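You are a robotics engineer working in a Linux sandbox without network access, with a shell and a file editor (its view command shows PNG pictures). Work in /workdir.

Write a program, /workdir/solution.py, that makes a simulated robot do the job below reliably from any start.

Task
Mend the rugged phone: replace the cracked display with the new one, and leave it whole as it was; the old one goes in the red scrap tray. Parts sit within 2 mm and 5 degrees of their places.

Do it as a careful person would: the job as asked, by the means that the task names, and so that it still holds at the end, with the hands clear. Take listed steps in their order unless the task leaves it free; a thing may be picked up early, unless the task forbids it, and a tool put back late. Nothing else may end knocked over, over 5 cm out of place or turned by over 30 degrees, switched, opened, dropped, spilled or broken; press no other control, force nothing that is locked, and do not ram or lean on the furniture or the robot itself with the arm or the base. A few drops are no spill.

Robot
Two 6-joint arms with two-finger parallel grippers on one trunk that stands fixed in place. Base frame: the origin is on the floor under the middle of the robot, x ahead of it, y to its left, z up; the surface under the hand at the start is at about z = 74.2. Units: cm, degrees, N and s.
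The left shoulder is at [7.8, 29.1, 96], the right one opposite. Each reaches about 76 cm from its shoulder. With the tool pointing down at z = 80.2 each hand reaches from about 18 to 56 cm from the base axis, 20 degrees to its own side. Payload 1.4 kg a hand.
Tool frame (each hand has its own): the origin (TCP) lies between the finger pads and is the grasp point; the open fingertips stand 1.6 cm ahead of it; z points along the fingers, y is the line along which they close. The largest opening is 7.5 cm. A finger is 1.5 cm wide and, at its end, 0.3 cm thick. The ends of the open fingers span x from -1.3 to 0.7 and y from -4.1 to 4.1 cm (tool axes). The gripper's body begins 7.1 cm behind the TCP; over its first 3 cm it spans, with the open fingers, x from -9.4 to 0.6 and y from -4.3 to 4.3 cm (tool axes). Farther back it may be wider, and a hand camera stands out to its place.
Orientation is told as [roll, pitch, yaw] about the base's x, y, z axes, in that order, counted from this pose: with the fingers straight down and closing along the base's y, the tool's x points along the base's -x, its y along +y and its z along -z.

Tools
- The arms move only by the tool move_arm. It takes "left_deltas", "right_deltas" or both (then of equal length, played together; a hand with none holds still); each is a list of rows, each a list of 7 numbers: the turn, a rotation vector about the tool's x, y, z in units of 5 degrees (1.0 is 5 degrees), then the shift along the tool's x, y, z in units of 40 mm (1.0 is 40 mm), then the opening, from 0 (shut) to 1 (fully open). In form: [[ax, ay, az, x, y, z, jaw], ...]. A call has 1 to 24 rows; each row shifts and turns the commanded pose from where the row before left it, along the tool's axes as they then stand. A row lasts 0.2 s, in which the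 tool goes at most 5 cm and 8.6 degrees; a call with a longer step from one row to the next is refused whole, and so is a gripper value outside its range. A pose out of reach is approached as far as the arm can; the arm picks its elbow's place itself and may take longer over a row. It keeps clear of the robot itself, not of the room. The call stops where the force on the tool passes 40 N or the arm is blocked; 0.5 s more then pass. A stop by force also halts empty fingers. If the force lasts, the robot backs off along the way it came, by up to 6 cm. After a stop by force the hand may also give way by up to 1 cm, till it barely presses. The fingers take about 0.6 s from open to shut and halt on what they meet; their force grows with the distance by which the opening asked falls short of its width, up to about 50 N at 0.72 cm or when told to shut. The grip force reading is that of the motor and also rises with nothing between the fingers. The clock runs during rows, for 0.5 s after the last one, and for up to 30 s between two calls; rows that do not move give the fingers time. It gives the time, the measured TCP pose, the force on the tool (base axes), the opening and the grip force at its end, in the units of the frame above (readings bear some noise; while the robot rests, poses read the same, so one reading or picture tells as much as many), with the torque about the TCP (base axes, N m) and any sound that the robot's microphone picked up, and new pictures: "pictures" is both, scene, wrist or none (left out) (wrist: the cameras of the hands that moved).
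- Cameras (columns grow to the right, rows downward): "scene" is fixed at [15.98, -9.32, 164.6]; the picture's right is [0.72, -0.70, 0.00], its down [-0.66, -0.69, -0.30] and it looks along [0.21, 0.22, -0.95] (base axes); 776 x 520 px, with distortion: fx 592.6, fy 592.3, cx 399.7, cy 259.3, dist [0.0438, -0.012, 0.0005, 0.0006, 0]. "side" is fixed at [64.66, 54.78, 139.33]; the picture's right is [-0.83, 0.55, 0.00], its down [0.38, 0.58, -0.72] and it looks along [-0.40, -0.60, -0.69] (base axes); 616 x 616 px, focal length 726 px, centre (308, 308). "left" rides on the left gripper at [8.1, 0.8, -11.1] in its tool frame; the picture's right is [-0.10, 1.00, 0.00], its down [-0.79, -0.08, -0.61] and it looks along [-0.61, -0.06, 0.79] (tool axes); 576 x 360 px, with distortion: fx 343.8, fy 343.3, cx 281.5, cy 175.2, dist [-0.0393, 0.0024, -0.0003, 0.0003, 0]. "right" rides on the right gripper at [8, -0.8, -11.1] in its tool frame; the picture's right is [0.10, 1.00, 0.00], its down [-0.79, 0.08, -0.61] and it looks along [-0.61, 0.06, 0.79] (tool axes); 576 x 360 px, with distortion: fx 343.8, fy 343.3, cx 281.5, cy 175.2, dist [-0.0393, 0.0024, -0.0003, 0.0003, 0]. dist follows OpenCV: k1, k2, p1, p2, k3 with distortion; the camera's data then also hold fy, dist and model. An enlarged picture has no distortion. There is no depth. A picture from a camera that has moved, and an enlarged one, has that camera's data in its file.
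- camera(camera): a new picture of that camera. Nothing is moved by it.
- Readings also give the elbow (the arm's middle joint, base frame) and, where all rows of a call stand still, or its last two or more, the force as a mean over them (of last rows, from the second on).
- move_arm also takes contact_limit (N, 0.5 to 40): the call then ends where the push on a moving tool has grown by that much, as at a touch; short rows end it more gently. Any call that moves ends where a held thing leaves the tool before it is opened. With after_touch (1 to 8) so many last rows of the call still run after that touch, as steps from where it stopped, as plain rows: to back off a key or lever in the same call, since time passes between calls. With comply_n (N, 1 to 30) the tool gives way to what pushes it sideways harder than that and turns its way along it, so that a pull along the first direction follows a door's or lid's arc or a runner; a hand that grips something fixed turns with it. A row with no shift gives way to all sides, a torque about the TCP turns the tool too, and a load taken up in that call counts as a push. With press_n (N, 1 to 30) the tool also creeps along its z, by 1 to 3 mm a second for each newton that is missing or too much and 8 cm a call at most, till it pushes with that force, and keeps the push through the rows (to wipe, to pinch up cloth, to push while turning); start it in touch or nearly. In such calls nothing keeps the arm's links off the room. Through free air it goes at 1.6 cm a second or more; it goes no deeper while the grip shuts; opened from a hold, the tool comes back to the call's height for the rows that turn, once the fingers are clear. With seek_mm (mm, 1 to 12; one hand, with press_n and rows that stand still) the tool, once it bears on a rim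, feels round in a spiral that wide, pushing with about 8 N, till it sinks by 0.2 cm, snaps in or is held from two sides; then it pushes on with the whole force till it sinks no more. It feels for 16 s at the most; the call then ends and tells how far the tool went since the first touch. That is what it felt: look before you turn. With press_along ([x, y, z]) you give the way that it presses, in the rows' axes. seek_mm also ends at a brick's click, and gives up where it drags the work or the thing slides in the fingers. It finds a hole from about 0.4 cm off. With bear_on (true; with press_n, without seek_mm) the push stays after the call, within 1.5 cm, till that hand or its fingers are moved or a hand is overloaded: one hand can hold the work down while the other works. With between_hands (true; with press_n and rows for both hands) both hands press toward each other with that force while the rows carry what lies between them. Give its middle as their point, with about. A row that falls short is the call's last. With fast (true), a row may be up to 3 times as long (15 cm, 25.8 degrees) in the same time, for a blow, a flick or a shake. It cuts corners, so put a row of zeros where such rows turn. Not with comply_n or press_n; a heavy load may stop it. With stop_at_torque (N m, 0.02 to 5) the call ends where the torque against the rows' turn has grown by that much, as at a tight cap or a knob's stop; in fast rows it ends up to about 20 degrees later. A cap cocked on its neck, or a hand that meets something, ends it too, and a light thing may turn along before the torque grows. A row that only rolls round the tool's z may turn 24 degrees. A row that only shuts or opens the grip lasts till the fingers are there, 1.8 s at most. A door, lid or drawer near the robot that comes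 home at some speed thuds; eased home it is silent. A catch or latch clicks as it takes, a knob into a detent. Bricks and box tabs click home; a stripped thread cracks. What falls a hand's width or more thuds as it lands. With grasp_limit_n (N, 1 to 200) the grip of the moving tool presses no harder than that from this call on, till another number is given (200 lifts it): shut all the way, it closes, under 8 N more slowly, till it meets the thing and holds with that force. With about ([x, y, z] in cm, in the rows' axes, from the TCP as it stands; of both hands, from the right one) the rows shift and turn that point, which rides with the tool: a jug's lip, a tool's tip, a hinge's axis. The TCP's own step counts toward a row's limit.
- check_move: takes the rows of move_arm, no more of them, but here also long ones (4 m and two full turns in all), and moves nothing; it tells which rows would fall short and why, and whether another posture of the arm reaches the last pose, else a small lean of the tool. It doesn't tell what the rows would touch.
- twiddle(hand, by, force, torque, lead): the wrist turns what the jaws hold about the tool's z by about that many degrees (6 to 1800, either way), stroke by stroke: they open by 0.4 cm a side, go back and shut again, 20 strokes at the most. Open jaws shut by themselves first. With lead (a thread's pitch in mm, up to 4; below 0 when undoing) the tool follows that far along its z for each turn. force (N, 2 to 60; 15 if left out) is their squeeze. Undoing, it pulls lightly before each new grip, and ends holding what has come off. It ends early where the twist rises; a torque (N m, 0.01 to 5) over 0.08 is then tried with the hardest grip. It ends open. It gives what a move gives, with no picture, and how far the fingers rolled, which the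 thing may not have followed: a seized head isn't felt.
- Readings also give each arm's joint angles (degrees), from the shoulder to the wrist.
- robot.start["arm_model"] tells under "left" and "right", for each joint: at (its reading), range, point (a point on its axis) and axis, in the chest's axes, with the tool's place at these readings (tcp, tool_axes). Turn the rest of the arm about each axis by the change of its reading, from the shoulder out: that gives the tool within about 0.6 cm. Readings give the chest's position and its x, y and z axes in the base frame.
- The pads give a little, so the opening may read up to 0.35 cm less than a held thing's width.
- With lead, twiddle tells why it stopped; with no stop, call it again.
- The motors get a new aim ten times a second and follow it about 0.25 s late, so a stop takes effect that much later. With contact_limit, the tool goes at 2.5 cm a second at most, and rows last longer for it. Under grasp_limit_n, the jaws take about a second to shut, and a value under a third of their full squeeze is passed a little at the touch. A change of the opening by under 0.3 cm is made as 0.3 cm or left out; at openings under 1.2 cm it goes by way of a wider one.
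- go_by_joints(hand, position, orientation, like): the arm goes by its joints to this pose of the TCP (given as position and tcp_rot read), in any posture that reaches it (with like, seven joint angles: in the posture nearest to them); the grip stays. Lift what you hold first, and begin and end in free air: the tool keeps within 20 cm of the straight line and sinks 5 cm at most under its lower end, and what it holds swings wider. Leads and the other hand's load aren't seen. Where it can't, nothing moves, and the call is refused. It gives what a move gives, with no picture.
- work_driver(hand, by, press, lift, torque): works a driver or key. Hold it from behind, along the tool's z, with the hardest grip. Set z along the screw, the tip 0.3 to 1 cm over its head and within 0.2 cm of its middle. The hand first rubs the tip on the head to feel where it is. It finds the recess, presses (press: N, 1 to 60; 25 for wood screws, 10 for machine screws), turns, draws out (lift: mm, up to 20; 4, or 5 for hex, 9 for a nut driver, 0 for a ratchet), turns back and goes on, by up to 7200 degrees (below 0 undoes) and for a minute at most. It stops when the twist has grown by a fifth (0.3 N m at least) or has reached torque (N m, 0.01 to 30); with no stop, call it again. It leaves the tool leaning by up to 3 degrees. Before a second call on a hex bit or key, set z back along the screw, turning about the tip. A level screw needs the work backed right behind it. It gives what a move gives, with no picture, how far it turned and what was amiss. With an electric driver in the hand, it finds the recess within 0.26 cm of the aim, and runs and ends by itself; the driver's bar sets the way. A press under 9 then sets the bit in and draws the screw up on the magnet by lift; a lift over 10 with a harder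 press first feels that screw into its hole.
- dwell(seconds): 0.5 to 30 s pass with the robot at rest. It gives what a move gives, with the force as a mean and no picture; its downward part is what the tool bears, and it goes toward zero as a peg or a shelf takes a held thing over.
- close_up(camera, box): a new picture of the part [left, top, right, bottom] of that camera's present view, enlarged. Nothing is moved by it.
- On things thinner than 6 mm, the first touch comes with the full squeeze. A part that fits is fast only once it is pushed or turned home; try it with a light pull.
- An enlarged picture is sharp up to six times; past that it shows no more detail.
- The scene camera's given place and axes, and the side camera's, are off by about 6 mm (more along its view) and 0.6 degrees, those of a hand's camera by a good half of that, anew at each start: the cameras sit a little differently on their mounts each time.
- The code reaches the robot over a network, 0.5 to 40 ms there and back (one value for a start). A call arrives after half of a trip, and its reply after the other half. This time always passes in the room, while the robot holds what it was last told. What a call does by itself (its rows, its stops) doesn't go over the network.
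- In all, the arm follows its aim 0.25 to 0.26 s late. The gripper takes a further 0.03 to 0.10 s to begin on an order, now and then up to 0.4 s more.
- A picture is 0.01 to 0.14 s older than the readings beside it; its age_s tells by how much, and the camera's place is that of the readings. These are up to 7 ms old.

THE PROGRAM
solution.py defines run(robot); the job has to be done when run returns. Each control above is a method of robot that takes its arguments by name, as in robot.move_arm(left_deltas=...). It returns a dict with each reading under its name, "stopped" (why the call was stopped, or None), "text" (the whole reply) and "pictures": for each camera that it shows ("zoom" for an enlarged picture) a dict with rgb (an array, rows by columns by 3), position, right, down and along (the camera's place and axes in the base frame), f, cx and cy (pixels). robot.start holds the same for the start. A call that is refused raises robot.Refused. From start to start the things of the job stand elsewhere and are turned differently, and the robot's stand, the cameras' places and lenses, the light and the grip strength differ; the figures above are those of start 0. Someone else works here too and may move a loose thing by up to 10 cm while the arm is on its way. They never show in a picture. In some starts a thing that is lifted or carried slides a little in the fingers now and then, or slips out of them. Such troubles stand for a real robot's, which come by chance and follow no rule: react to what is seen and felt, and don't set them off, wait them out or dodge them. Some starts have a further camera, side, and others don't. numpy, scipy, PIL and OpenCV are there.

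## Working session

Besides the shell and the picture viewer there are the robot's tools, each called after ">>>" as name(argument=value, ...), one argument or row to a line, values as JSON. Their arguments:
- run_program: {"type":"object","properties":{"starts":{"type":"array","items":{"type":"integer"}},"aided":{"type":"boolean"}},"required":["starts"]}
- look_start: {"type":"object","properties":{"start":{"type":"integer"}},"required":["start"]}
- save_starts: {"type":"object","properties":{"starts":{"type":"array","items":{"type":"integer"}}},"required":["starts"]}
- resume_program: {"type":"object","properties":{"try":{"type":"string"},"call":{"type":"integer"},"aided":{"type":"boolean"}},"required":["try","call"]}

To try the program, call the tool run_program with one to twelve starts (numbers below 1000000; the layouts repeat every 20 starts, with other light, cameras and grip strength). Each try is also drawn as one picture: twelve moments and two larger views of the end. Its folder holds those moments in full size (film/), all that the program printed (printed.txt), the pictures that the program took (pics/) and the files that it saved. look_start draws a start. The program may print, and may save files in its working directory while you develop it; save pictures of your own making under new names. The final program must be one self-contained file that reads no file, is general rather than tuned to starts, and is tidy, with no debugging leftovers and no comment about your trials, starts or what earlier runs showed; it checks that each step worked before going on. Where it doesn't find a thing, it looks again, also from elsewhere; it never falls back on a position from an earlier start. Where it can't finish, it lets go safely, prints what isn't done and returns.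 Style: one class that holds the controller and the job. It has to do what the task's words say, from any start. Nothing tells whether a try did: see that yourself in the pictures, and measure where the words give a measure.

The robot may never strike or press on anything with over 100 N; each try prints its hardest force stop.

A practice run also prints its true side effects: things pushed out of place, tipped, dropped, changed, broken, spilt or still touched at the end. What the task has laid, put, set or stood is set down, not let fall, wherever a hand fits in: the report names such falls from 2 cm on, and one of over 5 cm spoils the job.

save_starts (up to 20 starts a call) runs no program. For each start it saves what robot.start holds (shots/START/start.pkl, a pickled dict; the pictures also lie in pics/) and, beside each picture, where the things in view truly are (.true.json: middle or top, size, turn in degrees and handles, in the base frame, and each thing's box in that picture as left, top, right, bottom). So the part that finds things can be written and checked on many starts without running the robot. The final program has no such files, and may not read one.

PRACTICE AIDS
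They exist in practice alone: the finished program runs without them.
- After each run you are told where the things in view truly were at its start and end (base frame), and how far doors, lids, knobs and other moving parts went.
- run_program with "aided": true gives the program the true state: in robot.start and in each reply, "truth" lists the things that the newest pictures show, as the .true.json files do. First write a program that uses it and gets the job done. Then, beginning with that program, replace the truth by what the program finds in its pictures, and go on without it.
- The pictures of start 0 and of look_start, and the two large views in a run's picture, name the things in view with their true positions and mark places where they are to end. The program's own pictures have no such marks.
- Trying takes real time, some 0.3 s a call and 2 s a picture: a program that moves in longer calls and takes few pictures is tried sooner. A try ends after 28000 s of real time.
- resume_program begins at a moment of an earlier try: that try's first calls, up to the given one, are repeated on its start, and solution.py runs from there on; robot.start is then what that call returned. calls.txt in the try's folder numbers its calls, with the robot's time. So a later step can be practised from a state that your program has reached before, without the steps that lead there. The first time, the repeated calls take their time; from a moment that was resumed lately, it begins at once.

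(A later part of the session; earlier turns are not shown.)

View /tmp/a.png

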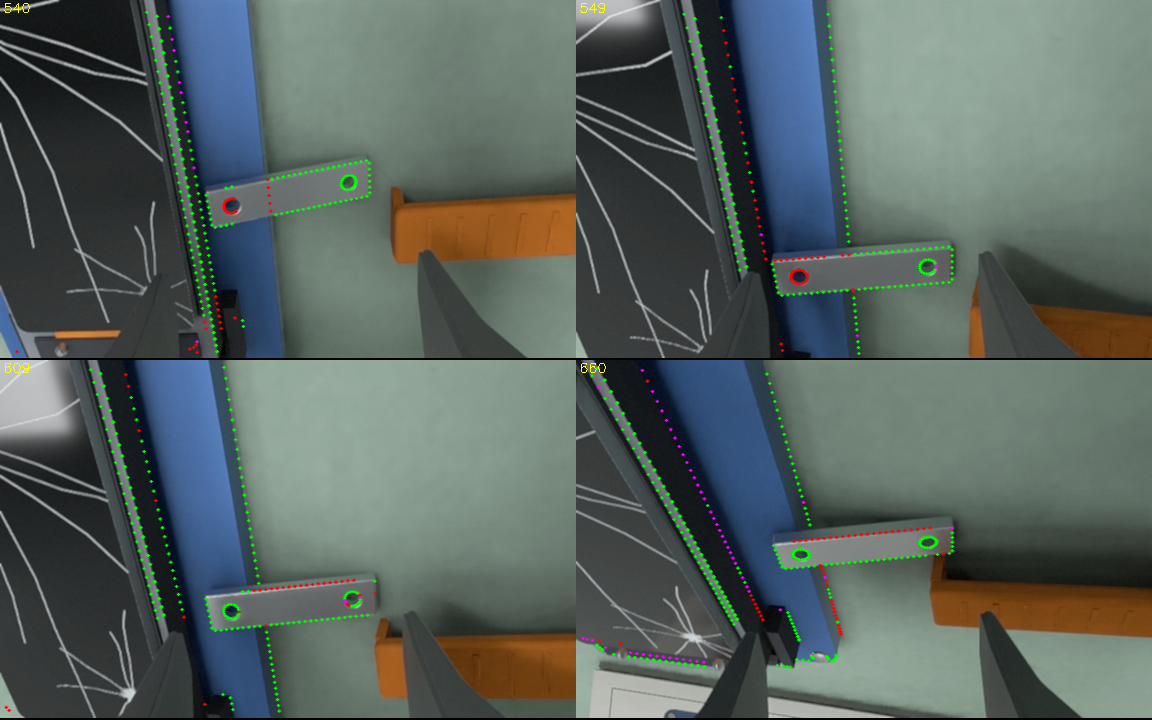

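```bash
cd /workdir; cat dev/mk.sh; wc -l dev/p1.py dev/p2.py; cat dev/p1.py
```

```text
#!/bin/bash
# mk.sh [RUN:START CALL first-step-text]
cd /workdir; cat dev/p1.py dev/p2.py dev/harness.py > solution.py
if [ -n "$1" ]; then d=$(printf %03d ${1%:*})_start${1#*:}; ls runs/$d/state$(printf %04d $2).pkl; printf "_run=run\ndef run(robot): _run(robot,'$d/state%04d.pkl','$3')\n" $2 >> solution.py; fi
python3 -m py_compile solution.py; date
  619 dev/p1.py
 1183 dev/p2.py
 1802 total
"""Replace the cracked display of a rugged phone.

The left hand takes the phone apart and builds it up again. The right hand holds the phone down
while the snap fits are pulled off, and lays the old display in the scrap tray. Every grasp and
every fit is steered by matching the parts' edges in the hand camera's pictures.
Units are cm, degrees and N. A pose is a 4 x 4 matrix.
"""
import itertools

import cv2
import numpy as np
from scipy.ndimage import maximum_filter1d
from scipy.optimize import differential_evolution, linprog
from scipy.spatial import ConvexHull
from scipy.spatial.transform import Rotation


# ---------------------------------------------------------------- geometry

DOWN = np.diag([-1., 1., -1.])      # the tool's axes with the fingers straight down


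def pose(place=(0, 0, 0), axes=None):
    T = np.eye(4)
    T[:3, 3] = place
    if axes is not None:
        T[:3, :3] = axes
    return T


def turn(x=0., y=0., z=0.):
    return Rotation.from_euler('xyz', [x, y, z], degrees=True).as_matrix()


def rise(height):
    return pose([0, 0, height])


def inv(T):
    return pose(-T[:3, :3].T @ T[:3, 3], T[:3, :3].T)


def apply(T, points):
    return np.asarray(points) @ T[:3, :3].T + T[:3, 3]


def twist(v):
    return pose(v[:3], Rotation.from_rotvec(v[3:], degrees=True).as_matrix())


def gap(A, B):
    """The shift and the rotation vector that lead from pose B to pose A."""
    turned = Rotation.from_matrix(A[:3, :3] @ B[:3, :3].T).as_rotvec(degrees=True)
    return np.r_[A[:3, 3] - B[:3, 3], turned]


def stepped(T, v):
    return pose(T[:3, 3] + v[:3], twist(v)[:3, :3] @ T[:3, :3])


def between(A, B, step, angle):
    """Evenly spaced poses from just after A up to B."""
    v = gap(B, A)
    count = max(1, int(np.ceil(max(np.linalg.norm(v[:3]) / step, np.linalg.norm(v[3:]) / angle))))
    return [stepped(A, v * (i + 1) / count) for i in range(count)]


def heading(T):
    return np.degrees(np.arctan2(-T[0, 1], T[1, 1]))


def flat(x, y, z, yaw):
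    return pose([x, y, z], turn(z=yaw))


def corners(x, y, z):
    return np.array(list(itertools.product(x, y, z)), float)


def sphere(count):
    """Directions spread evenly over a sphere, and the six along the axes."""
    z, angle = np.linspace(-1, 1, count), np.arange(count) * np.pi * (3 - 5 ** .5)
    return np.r_[np.c_[np.sqrt(1 - z ** 2) * np.cos(angle), np.sqrt(1 - z ** 2) * np.sin(angle), z], np.eye(3), -np.eye(3)]


DIRECTIONS = sphere(1500).astype(np.float32)


def extents(T, pieces):
    """Where each convex piece begins and ends along each of the directions."""
    along = [apply(T, piece).astype(np.float32) @ DIRECTIONS.T for piece in pieces]
    return np.array([(a.min(0), a.max(0)) for a in along])


def clearance(these, those):
    """The narrowest gap between two sets of pieces, given by their extents."""
    return (those[:, None, 0] - these[None, :, 1]).max(2).min()


# ---------------------------------------------------------------- the arms

JOINTS = [0, 1, 3, 4, 5, 6]                         # the six joints among the seven readings
STIFFNESS = np.array([80., 80, 80, 10, 10, 10])     # N m per radian
BACKLASH = np.array([.1, 0, 0, .07, .09, .12])      # degrees by which a link trails its motor
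FRICTION = [[.46, 1.3, .85, .66, .66, .6],          # degrees by which a joint trails, going up
            [.46, 1.9, 1.1, .68, .72, .62]]         # and going down


def arm_model(start, hand):
    model = start['arm_model'][hand]
    chest = pose(start['chest position'], np.array(start['chest axes']).T)
    axis = np.array(model['axis'])[JOINTS] @ chest[:3, :3].T
    tool = pose(model['tcp'], Rotation.from_matrix(np.array(model['tool_axes']).T).as_matrix())
    return dict(at=np.array(model['at'])[JOINTS], range=np.array(model['range'])[JOINTS],
                point=apply(chest, np.array(model['point'])[JOINTS]),
                axis=axis / np.linalg.norm(axis, axis=1)[:, None], tool=chest @ tool)


def chain(arm, q):
    """The tool's pose, and a point on each joint's axis and its direction."""
    turns = Rotation.from_rotvec(arm['axis'] * (q - arm['at'])[:, None], degrees=True).as_matrix()
    T, points, axes = np.eye(4), [], []
    for point, axis, R in zip(arm['point'], arm['axis'], turns):
        points.append(apply(T, point))
        axes.append(T[:3, :3] @ axis)
        T = T @ pose(point - R @ point, R)
    return T @ arm['tool'], np.array(points), np.array(axes)


def forward(arm, q):
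    return chain(arm, q)[0]


def jacobian(arm, q):
    T, points, axes = chain(arm, q)
    return np.vstack([np.radians(np.cross(axes, T[:3, 3] - points)).T, axes.T])


def inverse(arm, T, q):
    """Joint angles near q that give the pose T, or None."""
    q = np.array(q, float)
    for _ in range(25):
        error = gap(T, forward(arm, q))
        if np.abs(error).max() < 1e-3:
            return q
        J = jacobian(arm, q)
        step = np.linalg.solve(J.T @ J + 1e-5 * np.eye(6), J.T @ error)
        q += step * min(1, 25 / np.abs(step).max())
        q[2] = max(q[2], 15)
    return None


def posture(arm, T):
    """The elbow-up joint angles that give the pose T, or None if a joint would be near its end."""
    wrist = apply(T, [-4.4, 0, -16.6]) - arm['point'][0]
    swing = -np.degrees(np.arctan2(wrist[1], wrist[0]))
    q = inverse(arm, T, [swing, 40, 85, 45, 90, 0])
    if q is None:
        return None
    q[5] = (q[5] + 180) % 360 - 180
    inside = (q > arm['range'][:, 0] + 5) & (q < arm['range'][:, 1] - 5)
    return q if inside.all() and q[2] > 35 else None


def pushing(arm, q, force):
    """The commanded pose that makes the soft joints, standing at q, push with this force."""
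    torque = np.degrees(jacobian(arm, q)[:3].T @ force) / 100
    return forward(arm, q + np.degrees(torque / STIFFNESS))


# ---------------------------------------------------------------- what the things look like

# Colour, and how much darker and brighter than that it may appear next to its neighbours.
MATERIALS = dict(
    mat=((118, 138, 120), .7, 1.05), blue=((38, 61, 102), .65, 1.2), yellow=((148, 151, 44), .55, 1.1),
    orange=((203, 97, 28), .4, 1.1), grey=((88, 90, 88), .55, 1.4), black=((22, 22, 22), .5, 1.5),
    glass=((16, 16, 16), .4, 14), metal=((130, 132, 130), .45, 1.8), deck=((95, 96, 94), .8, 1.3),
    cell=((52, 52, 52), .8, 1.15), board=((30, 88, 48), .7, 1.2), red=((150, 52, 48), .5, 1.3),
    finger=((42, 42, 42), .6, 1.2), shade=((118, 138, 120), .35, 1.2))
NAMES = list(MATERIALS)
MAT, SHADE, METAL, BLACK, GLASS, FINGER = map(NAMES.index, ('mat', 'shade', 'metal', 'black', 'glass', 'finger'))


def tones(rgb):
    """Brightness, red against green and yellow against blue, on a log scale."""
    r, g, b = np.moveaxis(np.log(np.asarray(rgb, np.float32) + 14), -1, 0)
    return np.stack([(r + g + b) / 5, r - g, (r + g) / 2 - b], -1)


TONE = tones([colour for colour, _, _ in MATERIALS.values()])
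BRIGHTNESS = tones([[np.multiply(colour, k) for k in span] for colour, *span in MATERIALS.values()])[..., 0]


def block(material, x, y, z, radius=0., edges=True, step=.22):
    """An upright block with rounded corners: its bounding planes and points along its edges."""
    middle = np.array([np.mean(x), np.mean(y), np.mean(z)])
    core = np.array([np.ptp(x), np.ptp(y), np.ptp(z)]) / 2 - [radius, radius, 0]
    around = np.arange(16) * np.pi / 8
    normals = np.r_[np.c_[np.cos(around), np.sin(around), 0 * around], [[0, 0, 1], [0, 0, -1]]]
    offsets = normals @ middle + np.abs(normals) @ core + radius * (normals[:, 2] == 0)
    points, tangents = [], []
    for k in range(4 if edges else 0):
        out = turn(z=90 * k)[:, 0].round()
        along = np.array([-out[1], out[0], 0])
        depth, half = abs(out @ core), abs(along @ core)
        count = int(2 * half / step)
        rim = [(out * (depth + radius) + along * half * (2 * (i + .5) / count - 1), out) for i in range(count)]
        count = int(np.ceil(2.4 * radius / step))
        for angle in (np.arange(count) + .5) / max(count, 1) * np.pi / 2:
            normal = out * np.cos(angle) + along * np.sin(angle)
            rim.append((out * depth + along * half + normal * radius, normal))
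        for (point, normal), level in itertools.product(rim, (core[2], -core[2])[:1 + (core[2] > .03)]):
            points.append(middle + point + [0, 0, level])
            tangents.append([-normal[1], normal[0], 0])
    return dict(material=NAMES.index(material), normals=normals, offsets=offsets, corners=corners(x, y, z),
                points=np.reshape(points, (-1, 3)), tangents=np.reshape(tangents, (-1, 3)))


def lump(material, points):
    """A convex body that hides what lies behind it."""
    planes = np.resize(np.unique(ConvexHull(points).equations.round(5), axis=0), (18, 4))
    return dict(material=NAMES.index(material), normals=planes[:, :3], offsets=-planes[:, 3], corners=points,
                points=np.zeros((0, 3)), tangents=np.zeros((0, 3)))


def span(half):
    return -half, half


def fixture_shape():
    shape = [block('blue', span(9.18), span(4.535), (0, .83), .79),
             block('black', span(5.2), span(1.9), (.83, 1.4), edges=False),
             lump('yellow', [[x, y, z] for x, y in ((7.5, -1.1), (7.5, 1.1), (8.9, 0)) for z in (.7, .85)])]
    for a, b in itertools.product((1, -1), repeat=2):
        shape += [block('black', (a * 5.75, a * 7.73), (b * 2.955, b * 3.38), (.83, 1.81)),
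                  block('black', (a * 7.29, a * 7.73), (b * 1.18, b * 3.38), (.83, 1.81)),
                  block('metal', (a * 8.29, a * 8.89), (b * 3.645, b * 4.245), (.88, .92), .3, step=.15)]
    return shape


def body_shape():
    shape = [block('black', span(7.2), span(2.845), (1.39, 2.42), .5),
             block('deck', span(7.2), span(2.845), (2.42, 2.43), .5),
             block('cell', (-4.5, 1.38), span(2.), (2.43, 2.44), .3),
             block('board', (2.08, 4.59), span(2.), (2.43, 2.44), .2),
             block('orange', (5.21, 5.62), span(1.72), (2.43, 2.44))]
    for a in (1, -1):
        shape += [block('black', (a * 5.69, a * 6.555), span(2.4), (2.43, 2.55)),
                  block('black', span(4.98), (a * 2.52, a * 2.665), (2.43, 2.56))]
        shape += [block('metal', (a * 5.85, a * 6.15), (b * 1.45, b * 1.75), (2.55, 2.86), .15, edges=False)
                  for b in (1, -1)]
    return shape


def display_shape(dark=0):
    """Its polished sides may mirror something dark, up to so far from its middle."""
    shape = [block('metal', span(5.19), span(2.475), (0, .45), .3, edges=False),
             block('glass', span(5.19), span(2.48), (.45, .47), .3),
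             block('orange', (5, 5.65), span(1.72), (0, .08)),
             block('metal', (-5.65, -5), span(1.72), (0, .08))]
    return shape + [block('glass', span(dark), span(2.48), (0, .45), .1, edges=dark > 5)] * bool(dark)


def bracket_shape(mirrored, holes):
    """Its polished sides mirror what lies beside it."""
    shape = [block('metal', span(.517), span(2.185), (0 if mirrored == 'metal' else .37, .39), step=.15),
             block('metal', span(.515), span(2.18), (0, .37), edges=False),
             block(mirrored, span(.517), span(1.72 if mirrored == 'orange' else 2.185), (0, .37), edges=False)]
    return shape + [block(holes, span(.205), (b * 1.385, b * 1.795), (.39, .4), .205, step=.12) for b in (1, -1)]


def bezel_shape():
    shape = []
    for a in (1, -1):
        shape += [block('yellow', span(6.7), (a * 2.29, a * 3.005), (.66, .68)),
                  block('yellow', span(6.7), (a * 2.72, a * 3.005), (0, .66)),
                  block('yellow', (a * 4.98, a * 6.7), span(2.5), (.66, .68)),
                  block('yellow', (a * 6.2, a * 7.2), span(3.005), (0, .68), .5),
                  block('black', (a * 5.36, a * 5.52), span(.8), (.68, .7), edges=False)]
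    return shape


def bumper_shape(material, end):
    return [block(material, span(.835), span(3.275), (.98, 1.33), .18),
            block(material, (end * .6, end * .86), span(3.065), (0, .98))] + [
        block(material, (-end * .85, end * .86), (b * 3.065, b * 3.305), (0, .98)) for b in (1, -1)]


def tray_shape():
    shape = [block('red', span(8.), span(5.5), (0, .4), .9)]
    for a in (1, -1):
        shape += [block('red', span(7.4), (a * 5.2, a * 5.5), (.4, 2.4)),
                  block('red', (a * 7.7, a * 8.), span(4.9), (.4, 2.4))]
    return shape


def rest_shape():
    return [block('black', span(3.4), span(2.), (0, 1.1), edges=False)]


def hand_pieces(hand, opening, margin=0.):
    """The corners of the convex pieces of a hand: fingers from the tips up, body, wrist and camera."""
    levels = [(1.6 + margin, -.45, .3), (.2, -1.75, .65), (-2, -3.7, 1.6), (-5.2, -6.2, 2.6), (-6.2, -9.4, 3.5),
              (-7.3, -9.4, 3.5)]
    pieces = [np.array([[x, side * y, z] for z, back, thick in pair for x in (back - margin, .65 + margin)
                        for y in (opening / 2 - margin, opening / 2 + thick + margin)])
              for pair in zip(levels, levels[1:]) for side in (1, -1)]
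    side = 1 if hand == 'left' else -1
    camera = pose([8.1, .8 * side, -11.1], turn(y=-37.6))
    return pieces + [corners((-9.4 - margin, .65 + margin), span(4.3 + margin), (-10.1, -7.1 + margin)),
                     corners((-7.4, -1.4), span(3), (-22, -10)),
                     apply(camera, corners(span(1.3), span(1.3), (-2.6, -.4)))]


def hand_shape(hand, opening, margin):
    return [lump('finger', piece) for piece in hand_pieces(hand, opening, margin)]


def finger_outline(opening):
    """Points along the fingers' outline as the hand camera sees it, and their tangents."""
    lines = [((-1.711, .006, .2), (-.504, .016, 1.618), 8), ((-.504, .016, 1.618), (.6, .016, 1.608), 8),
             ((.62, .14, 1.6), (.62, .22, 1.6), 4), ((.65, .271, 1.55), (.65, .55, 0), 12)]
    points, tangents = [], []
    for side, (a, b, count) in itertools.product((1, -1), lines):
        a, b = (np.add(end, [0, opening / 2, 0]) * [1, side, 1] for end in (a, b))
        points += list(np.linspace(a + .12 * (b - a), b - .12 * (b - a), count))
        tangents += [(a - b) * side] * count
    return np.array(points), np.array(tangents)


# ---------------------------------------------------------------- matching edges in a picture

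def make_view(picture):
    """A picture without distortion, with its camera's data."""
    rgb, f = picture['rgb'], picture['f']
    centre = np.array([picture['cx'], picture['cy']]) - .5
    if 'dist' in picture:
        lens = [np.array([[f, 0, centre[0]], [0, fy, centre[1]], [0, 0, 1]]) for fy in (picture['fy'], f)]
< truncated lines 348-351 >
...pose(picture['position'], axes))


def pixels(view, points):
    return points[..., :2] / np.maximum(points[..., 2:], 1e-3) * view['f'] + view['centre']


def read_at(image, uv):
    uv = uv.astype(np.float32)
    return cv2.remap(image, uv[..., 0], uv[..., 1], cv2.INTER_LINEAR, borderMode=cv2.BORDER_REPLICATE)


def placed(scene, name):
    """The pose of a node of a scene in the frame of the scene's root."""
    return placed(scene, scene[name]['on']) @ scene[name]['pose'] if name in scene else np.eye(4)


def cast(view, scene, uv):
    """The depth and the material of what each pixel shows; the mat where it shows nothing else."""
    depth, material = np.full(len(uv), 1e3), np.zeros(len(uv), int)
    for name in [name for name, node in scene.items() if node.get('shape')]:
        T = placed(scene, name)
        outline = pixels(view, apply(T, np.concatenate([solid['corners'] for solid in scene[name]['shape']])))
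        near = np.flatnonzero(((uv > outline.min(0)) & (uv < outline.max(0))).all(1))
        rays = np.c_[(uv[near] - view['centre']) / view['f'], np.ones(len(near))].astype(np.float32)
        for solid in scene[name]['shape'] if len(near) else ():
            normals = solid['normals'] @ T[:3, :3].T
            slope = normals.astype(np.float32) @ rays.T + 1e-9
            reach = (solid['offsets'] + normals @ T[:3, 3]).astype(np.float32)[:, None] / slope
            enter, leave = np.where(slope < 0, reach, -1e3).max(0), np.where(slope > 0, reach, 1e3).min(0)
            hit = (0 < enter) & (enter < leave) & (enter < depth[near] - 1e-3)
            depth[near[hit]], material[near[hit]] = enter[hit], solid['material']
    return depth, material


def project_edges(view, T, points, tangents):
    uv = pixels(view, apply(T, points))
    along = pixels(view, apply(T, points + .01 * tangents)) - uv
    along /= np.linalg.norm(along, axis=1)[:, None] + 1e-9
    return dict(points=points, at=apply(T, points), uv=uv, normal=np.c_[-along[:, 1], along[:, 0]],
                lengthwise=np.abs(tangents[:, 0]) > np.abs(tangents[:, 1]))


def chosen(samples, keep):
    return {key: value[keep] for key, value in samples.items()}


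def visible_edges(view, scene, names, beyond=-5):
    """The points on these things' edges that show as a border between two materials,
    in the picture or so many pixels beyond it."""
    found = []
    for name in names:
        points, tangents = (np.concatenate([solid[key] for solid in scene[name]['shape']])
                            for key in ('points', 'tangents'))
        found.append(dict(project_edges(view, placed(scene, name), points, tangents),
                          name=np.full(len(points), name)))
    S = {key: np.concatenate([part[key] for part in found]) for key in found[0]}
    S = chosen(S, (S['at'][:, 2] > 1) & (S['uv'] > -beyond).all(1) & (S['uv'] < view['size'] + beyond).all(1))
    beside = S['uv'] + np.array([-3.5, -1, 1, 3.5])[:, None, None] * S['normal']
    depth, material = (a.reshape(4, -1) for a in cast(view, scene, beside.reshape(-1, 2)))
    S['a'], S['b'] = material[1], material[2]
    behind = (depth - S['at'][:, 2]) / (.08 + 4 * S['at'][:, 2] / view['f'])
    in_front = (np.abs(behind[1:3]) < 1).any(0) & (behind > -3).all(0)
    border = (material[0] == S['a']) & (S['a'] != S['b']) & (S['b'] == material[3])
    dark = np.isin(material, (BLACK, GLASS)).all(0)
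    return chosen(S, in_front & border & ~dark & (material != FINGER).all(0))


def by_tint(S):
    """The samples between metal and mat, which differ in tint but not reliably in brightness."""
    return ((np.minimum(S['a'], S['b']) == MAT) & (np.maximum(S['a'], S['b']) == METAL))[:, None, None]


def likeness(S, change):
    """How much each change of tone looks like the border between its sample's two materials."""
    a, b = S['a'][:, None], S['b'][:, None]
    change = np.where(by_tint(S), change * [0, 2, 1], change)
    expected = np.broadcast_to(TONE[b] - TONE[a], change.shape).copy()
    size = np.clip(np.linalg.norm(expected, axis=-1), .25, .6)
    expected[..., 0] = np.clip(change[..., 0], BRIGHTNESS[b, 0] - BRIGHTNESS[a, 1], BRIGHTNESS[b, 1] - BRIGHTNESS[a, 0])
    along = (change * expected).sum(-1) / (np.linalg.norm(expected, axis=-1) + 1e-3)
    cosine = along / (np.linalg.norm(change, axis=-1) + .01)
    return np.sqrt(np.clip(along / size, 0, 1.3)) * np.clip(cosine, 0, 1) ** 3


def find_edges(view, S, reach):
    """Search across each sample for its border; gives where it is and how good it looks."""
    if not len(S['uv']):
        return S['uv'], np.zeros(0)
    steps = np.arange(-reach - 4, reach + 4.01, .5)
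    line = S['uv'][:, None] + steps[:, None] * S['normal'][:, None]
    profile = sum(read_at(view['rgb'], line + k * S['normal'][:, None, ::-1] * [1, -1]) for k in (-1.5, 0, 1.5)) / 3
    tone = tones(profile)
    score = likeness(S, tone[:, 12:-4] - tone[:, 4:-12])
    best = (score * (1 - .35 * (steps[8:-8] / reach) ** 2)).argmax(1)
    rows = np.arange(len(best))
    quality = score[rows, best]
    profile = np.where(by_tint(S), 100 * tone * [0, 1, 0], profile)
    for _ in range(2):
        window = profile[rows[:, None], best[:, None] + np.arange(2, 15)]
        before, after = window[:, :2].mean(1, keepdims=True), window[:, -2:].mean(1, keepdims=True)
        share = ((window - before) * (after - before)).sum(2) / (((after - before) ** 2).sum(2) + 1e-3)
        offset = steps[best + 8] + (.5 - np.clip(share[:, 1:-1], -.2, 1.2)).sum(1) / 2
        best = np.clip(np.round((offset + reach) * 2).astype(int), 0, score.shape[1] - 1)
    return S['uv'] + offset[:, None] * S['normal'], quality


def find_shifts(view, S, axes, reach, scale=3):
    """The few shifts along the first two of these axes, up to reach, under which the samples match best.
    Lengthwise and crosswise edges count alike, however many there are of each."""
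    if not len(S['uv']):
        return []
    small = cv2.resize(view['rgb'], None, fx=1 / scale, fy=1 / scale, interpolation=cv2.INTER_AREA)
    small = cv2.GaussianBlur(tones(small), (0, 0), .7)
    step = max(scale * np.median(S['at'][:, 2]) / view['f'], reach / 30)
    grid = np.arange(-(reach // step), reach // step + 1) * step
    shifts = np.stack(np.meshgrid(grid, grid), -1).reshape(-1, 2) @ axes[:, :2].T
    groups = [np.flatnonzero(S['lengthwise'] == kind) for kind in (False, True)]
    S = chosen(S, np.concatenate([rows[::len(rows) // 80 + 1] for rows in groups]))
    uv = pixels(view, S['at'][:, None] + shifts)
    sides = [read_at(small, (uv + k * S['normal'][:, None] + .5) / scale - .5) for k in (-4, 4)]
    inside = ((uv > 0) & (uv < view['size'])).all(-1)
    score = np.where(inside, likeness(S, sides[1] - sides[0]), .2).mean(0)
    distance = np.linalg.norm(shifts, axis=1)
    score *= 1 - .15 * (distance / reach) ** 2
    best = []
    for _ in range(3):
        best.append(shifts[score.argmax()])
        score[np.linalg.norm(shifts - best[-1], axis=1) < 4 * step] = 0
    return best


def adjust(view, scene, priors, S, seen, quality, tolerance):
    """Move the scene's free nodes so that the samples fall on the borders seen; gives the misses."""
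    def carried_by(name, node):
        return name == node or name in scene and carried_by(scene[name]['on'], node)

    groups = {name: S['name'] == name for name in set(S['name'])}
    for _ in range(5):
        points = np.zeros_like(S['points'])
        for name, rows in groups.items():
            points[rows] = apply(placed(scene, name), S['points'][rows])
        miss = ((pixels(view, points) - seen) * S['normal']).sum(1)
        depth = points[:, 2:]
        slope = np.c_[S['normal'], -(S['normal'] * points[:, :2] / depth).sum(1)] * view['f'] / depth
        columns, drift = [], []
        for node, (start, spread) in priors.items():
            T = placed(scene, node)
            rows = np.isin(S['name'], [name for name in groups if carried_by(name, node)])
            lever = np.radians(np.cross(points - T[:3, 3], slope))
            columns.append(np.c_[slope @ T[:3, :3], lever @ T[:3, :3]] * rows[:, None])
            drift.append(gap(inv(start) @ scene[node]['pose'], np.eye(4)))
        J = np.hstack(columns)
        firmness = 1 / np.concatenate([spread for _, spread in priors.values()]) ** 2
        weight = (quality > .4) * quality / (1 + (miss / tolerance) ** 2) ** 2 / (1.5 * tolerance) ** 2
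        step = -np.linalg.solve(J.T @ (J * weight[:, None]) + np.diag(firmness),
                                J.T @ (weight * miss) + firmness * np.concatenate(drift))
        for node, v in zip(priors, step.reshape(-1, 6)):
            scene[node]['pose'] = scene[node]['pose'] @ twist(v)
    return miss


def track(view, scene, names, spreads, search=0):
    """Fit the nodes named in spreads, each within its six spreads, to the edges of the named things, which
    may be as far off as search. Gives the share of the edges that match, lengthwise and crosswise alike."""
    def restore(poses):
        for node in priors:
            scene[node]['pose'] = poses[node]

    def fit(start, shift, reaches):
        restore(start)
        if shift is not None:
            S = visible_edges(view, scene, names, 40 * search)
            adjust(view, scene, priors, S, pixels(view, S['at'] + shift), np.ones(len(S['uv'])), 8.)
        for reach in reaches:
            S = visible_edges(view, scene, names)
            seen, quality = find_edges(view, S, reach)
            miss = adjust(view, scene, priors, S, seen, quality, max(1., reach / 3))
        good = (quality > .4) & (np.abs(miss) < 1.3)
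        overall = good.sum() / max(len(good), 30)
        shares = [(good[kind].sum() + 6 * overall) / (kind.sum() + 6) for kind in (S['lengthwise'], ~S['lengthwise'])]
        return np.mean(shares), {node: scene[node]['pose'] for node in priors}

    def shifts(poses, reach):
        restore(poses)
        S = visible_edges(view, scene, names, 40 * search)
        planes = [np.eye(3)] * (reach > 2) + [placed(scene, names[0])[:3, :3]]
        return [(poses, shift, (12, 7, 4, 3)) for axes in planes for shift in find_shifts(view, S, axes, reach)]

    def beginnings():
        if search:
            yield from shifts(first, search)
        else:
            yield from ((first, None, reaches) for reaches in ((6, 4, 3), (12, 7, 4, 3)))
        yield from shifts(best[1], max(search, .6))

    priors = {node: (scene[node]['pose'], np.array(spread, float)) for node, spread in spreads.items()}
    first = {node: scene[node]['pose'] for node in priors}
    best = (0, first)
    for beginning in beginnings():
        best = max(best, fit(*beginning), key=lambda result: result[0])
        if best[0] > .88:
            break
    restore(best[1])
    return best[0]


# ---------------------------------------------------------------- the bench from above

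BENCH = 74.2                # the height of the mat
CELL = .2
GRID = np.stack(np.meshgrid(np.arange(12, 68, CELL), np.arange(-44, 56, CELL), indexing='ij'), -1)


def grown(mask, by):
    return cv2.dilate(mask.astype(np.uint8), np.ones((2 * round(by / CELL) + 1,) * 2)) > 0


def overhead(view, scene, height):
    """The tones of a picture on a level plane of the bench, relative to the mat's, and the materials
    that the scene would show there. What is out of the picture counts as hidden by a finger."""
    uv = pixels(view, apply(placed(scene, 'bench'), np.dstack([GRID, np.full(GRID.shape[:2], height)])))
    inside = ((uv > 3) & (uv < view['size'] - 4)).all(-1)
    known = np.full(inside.shape, FINGER)
    known[inside] = cast(view, scene, uv[inside])[1]
    known[grown(known == FINGER, .6)] = FINGER
    rgb = read_at(cv2.GaussianBlur(view['rgb'], (0, 0), .8), uv)
    tint = tones(rgb)[..., 1:]
    greenish = (known == MAT) & (np.linalg.norm(tint - TONE[MAT, 1:], axis=-1) < .2) & (rgb[..., 1] > 50)
    if greenish.sum() < 1000:
        return tones(rgb), np.full(inside.shape, FINGER)
    mat = greenish & (tint[..., 0] <= np.percentile(tint[greenish, 0], 20))
    for _ in range(3):
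        mat = greenish & (np.linalg.norm(tint - np.median(tint[mat], axis=0), axis=-1) < .07)
    return tones(rgb * np.array(MATERIALS['mat'][0]) / np.median(rgb[mat], axis=0)), known


def resemblance(tone, material):
    """How much each tone looks like a material, from 0 to 1."""
    tint = TONE[material, 1:]
    off_tint = np.linalg.norm(tone[..., 1:] - tint, axis=-1) / (.07 + .3 * max(0, np.linalg.norm(tint) - .2))
    off_light = (tone[..., 0] - np.clip(tone[..., 0], *BRIGHTNESS[material])) / .2
    return np.exp(-(off_tint ** 2 + off_light ** 2) / 2)


def from_above(things, radius):
    """The materials that these things show from above, ringed by mat; -1 elsewhere."""
    steps = np.arange(-round(radius / CELL), round(radius / CELL) + 1)
    uv = np.stack(np.meshgrid(steps, -steps, indexing='ij'), -1).reshape(-1, 2)
    scene = dict(things, bench=dict(on='camera', pose=pose([0, 0, 200], np.diag([1., -1, -1]))))
    depth, material = (a.reshape(len(steps), -1) for a in cast(dict(f=200 / CELL, centre=0), scene, uv))
    away = cv2.distanceTransform((depth >= 1e3).astype(np.uint8), cv2.DIST_L2, 3) * CELL
    return np.where((away == 0) | (away > .5) & (away < 1.5), material, -1).astype(np.float32)


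def best_places(template, tone, known):
    """The few places and headings, best first, at which the bench looks like the template
    rather than like what is known to be there, and like what is known all around."""
    expected = np.max([grown(known == m, .2) * resemblance(tone, {MAT: SHADE, GLASS: BLACK}.get(m, m))
                       for m in np.unique(known)], axis=0)
    materials = [m for m in np.unique(template).astype(int) if m >= 0 and (template == m).sum() > 20]
    looks = {m: expected if m == MAT else resemblance(tone, m) * (1 - .8 * expected) for m in materials}
    looks = {m: np.where(known == FINGER, .3, look).astype(np.float32) for m, look in looks.items()}
    weight = {m: np.sqrt((template == m).sum()) for m in materials if m != MAT}
    middle, yaws, scores = (len(template) - 1) / 2, np.arange(-90, 90, 7.5), []
    for yaw in yaws:
        turned = cv2.warpAffine(template, cv2.getRotationMatrix2D((middle, middle), yaw, 1), template.shape,
                                flags=cv2.INTER_NEAREST, borderValue=-1)
        mean = {m: cv2.filter2D(looks[m], -1, (turned == m) / np.float32((turned == m).sum()),
                                borderType=cv2.BORDER_CONSTANT) for m in materials}
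        scores.append(mean[MAT] ** 2 * sum(mean[m] * weight[m] for m in weight) / sum(weight.values()))
    best, score = np.argmax(scores, 0), np.max(scores, 0)
    found = []
    while score.max() > .12 and len(found) < 4:
        cell = np.unravel_index(score.argmax(), score.shape)
        found.append((*GRID[cell], yaws[best[cell]]))
        score[np.linalg.norm(GRID - GRID[cell], axis=-1) < 1 + middle * CELL / 4] = 0
    return found
```

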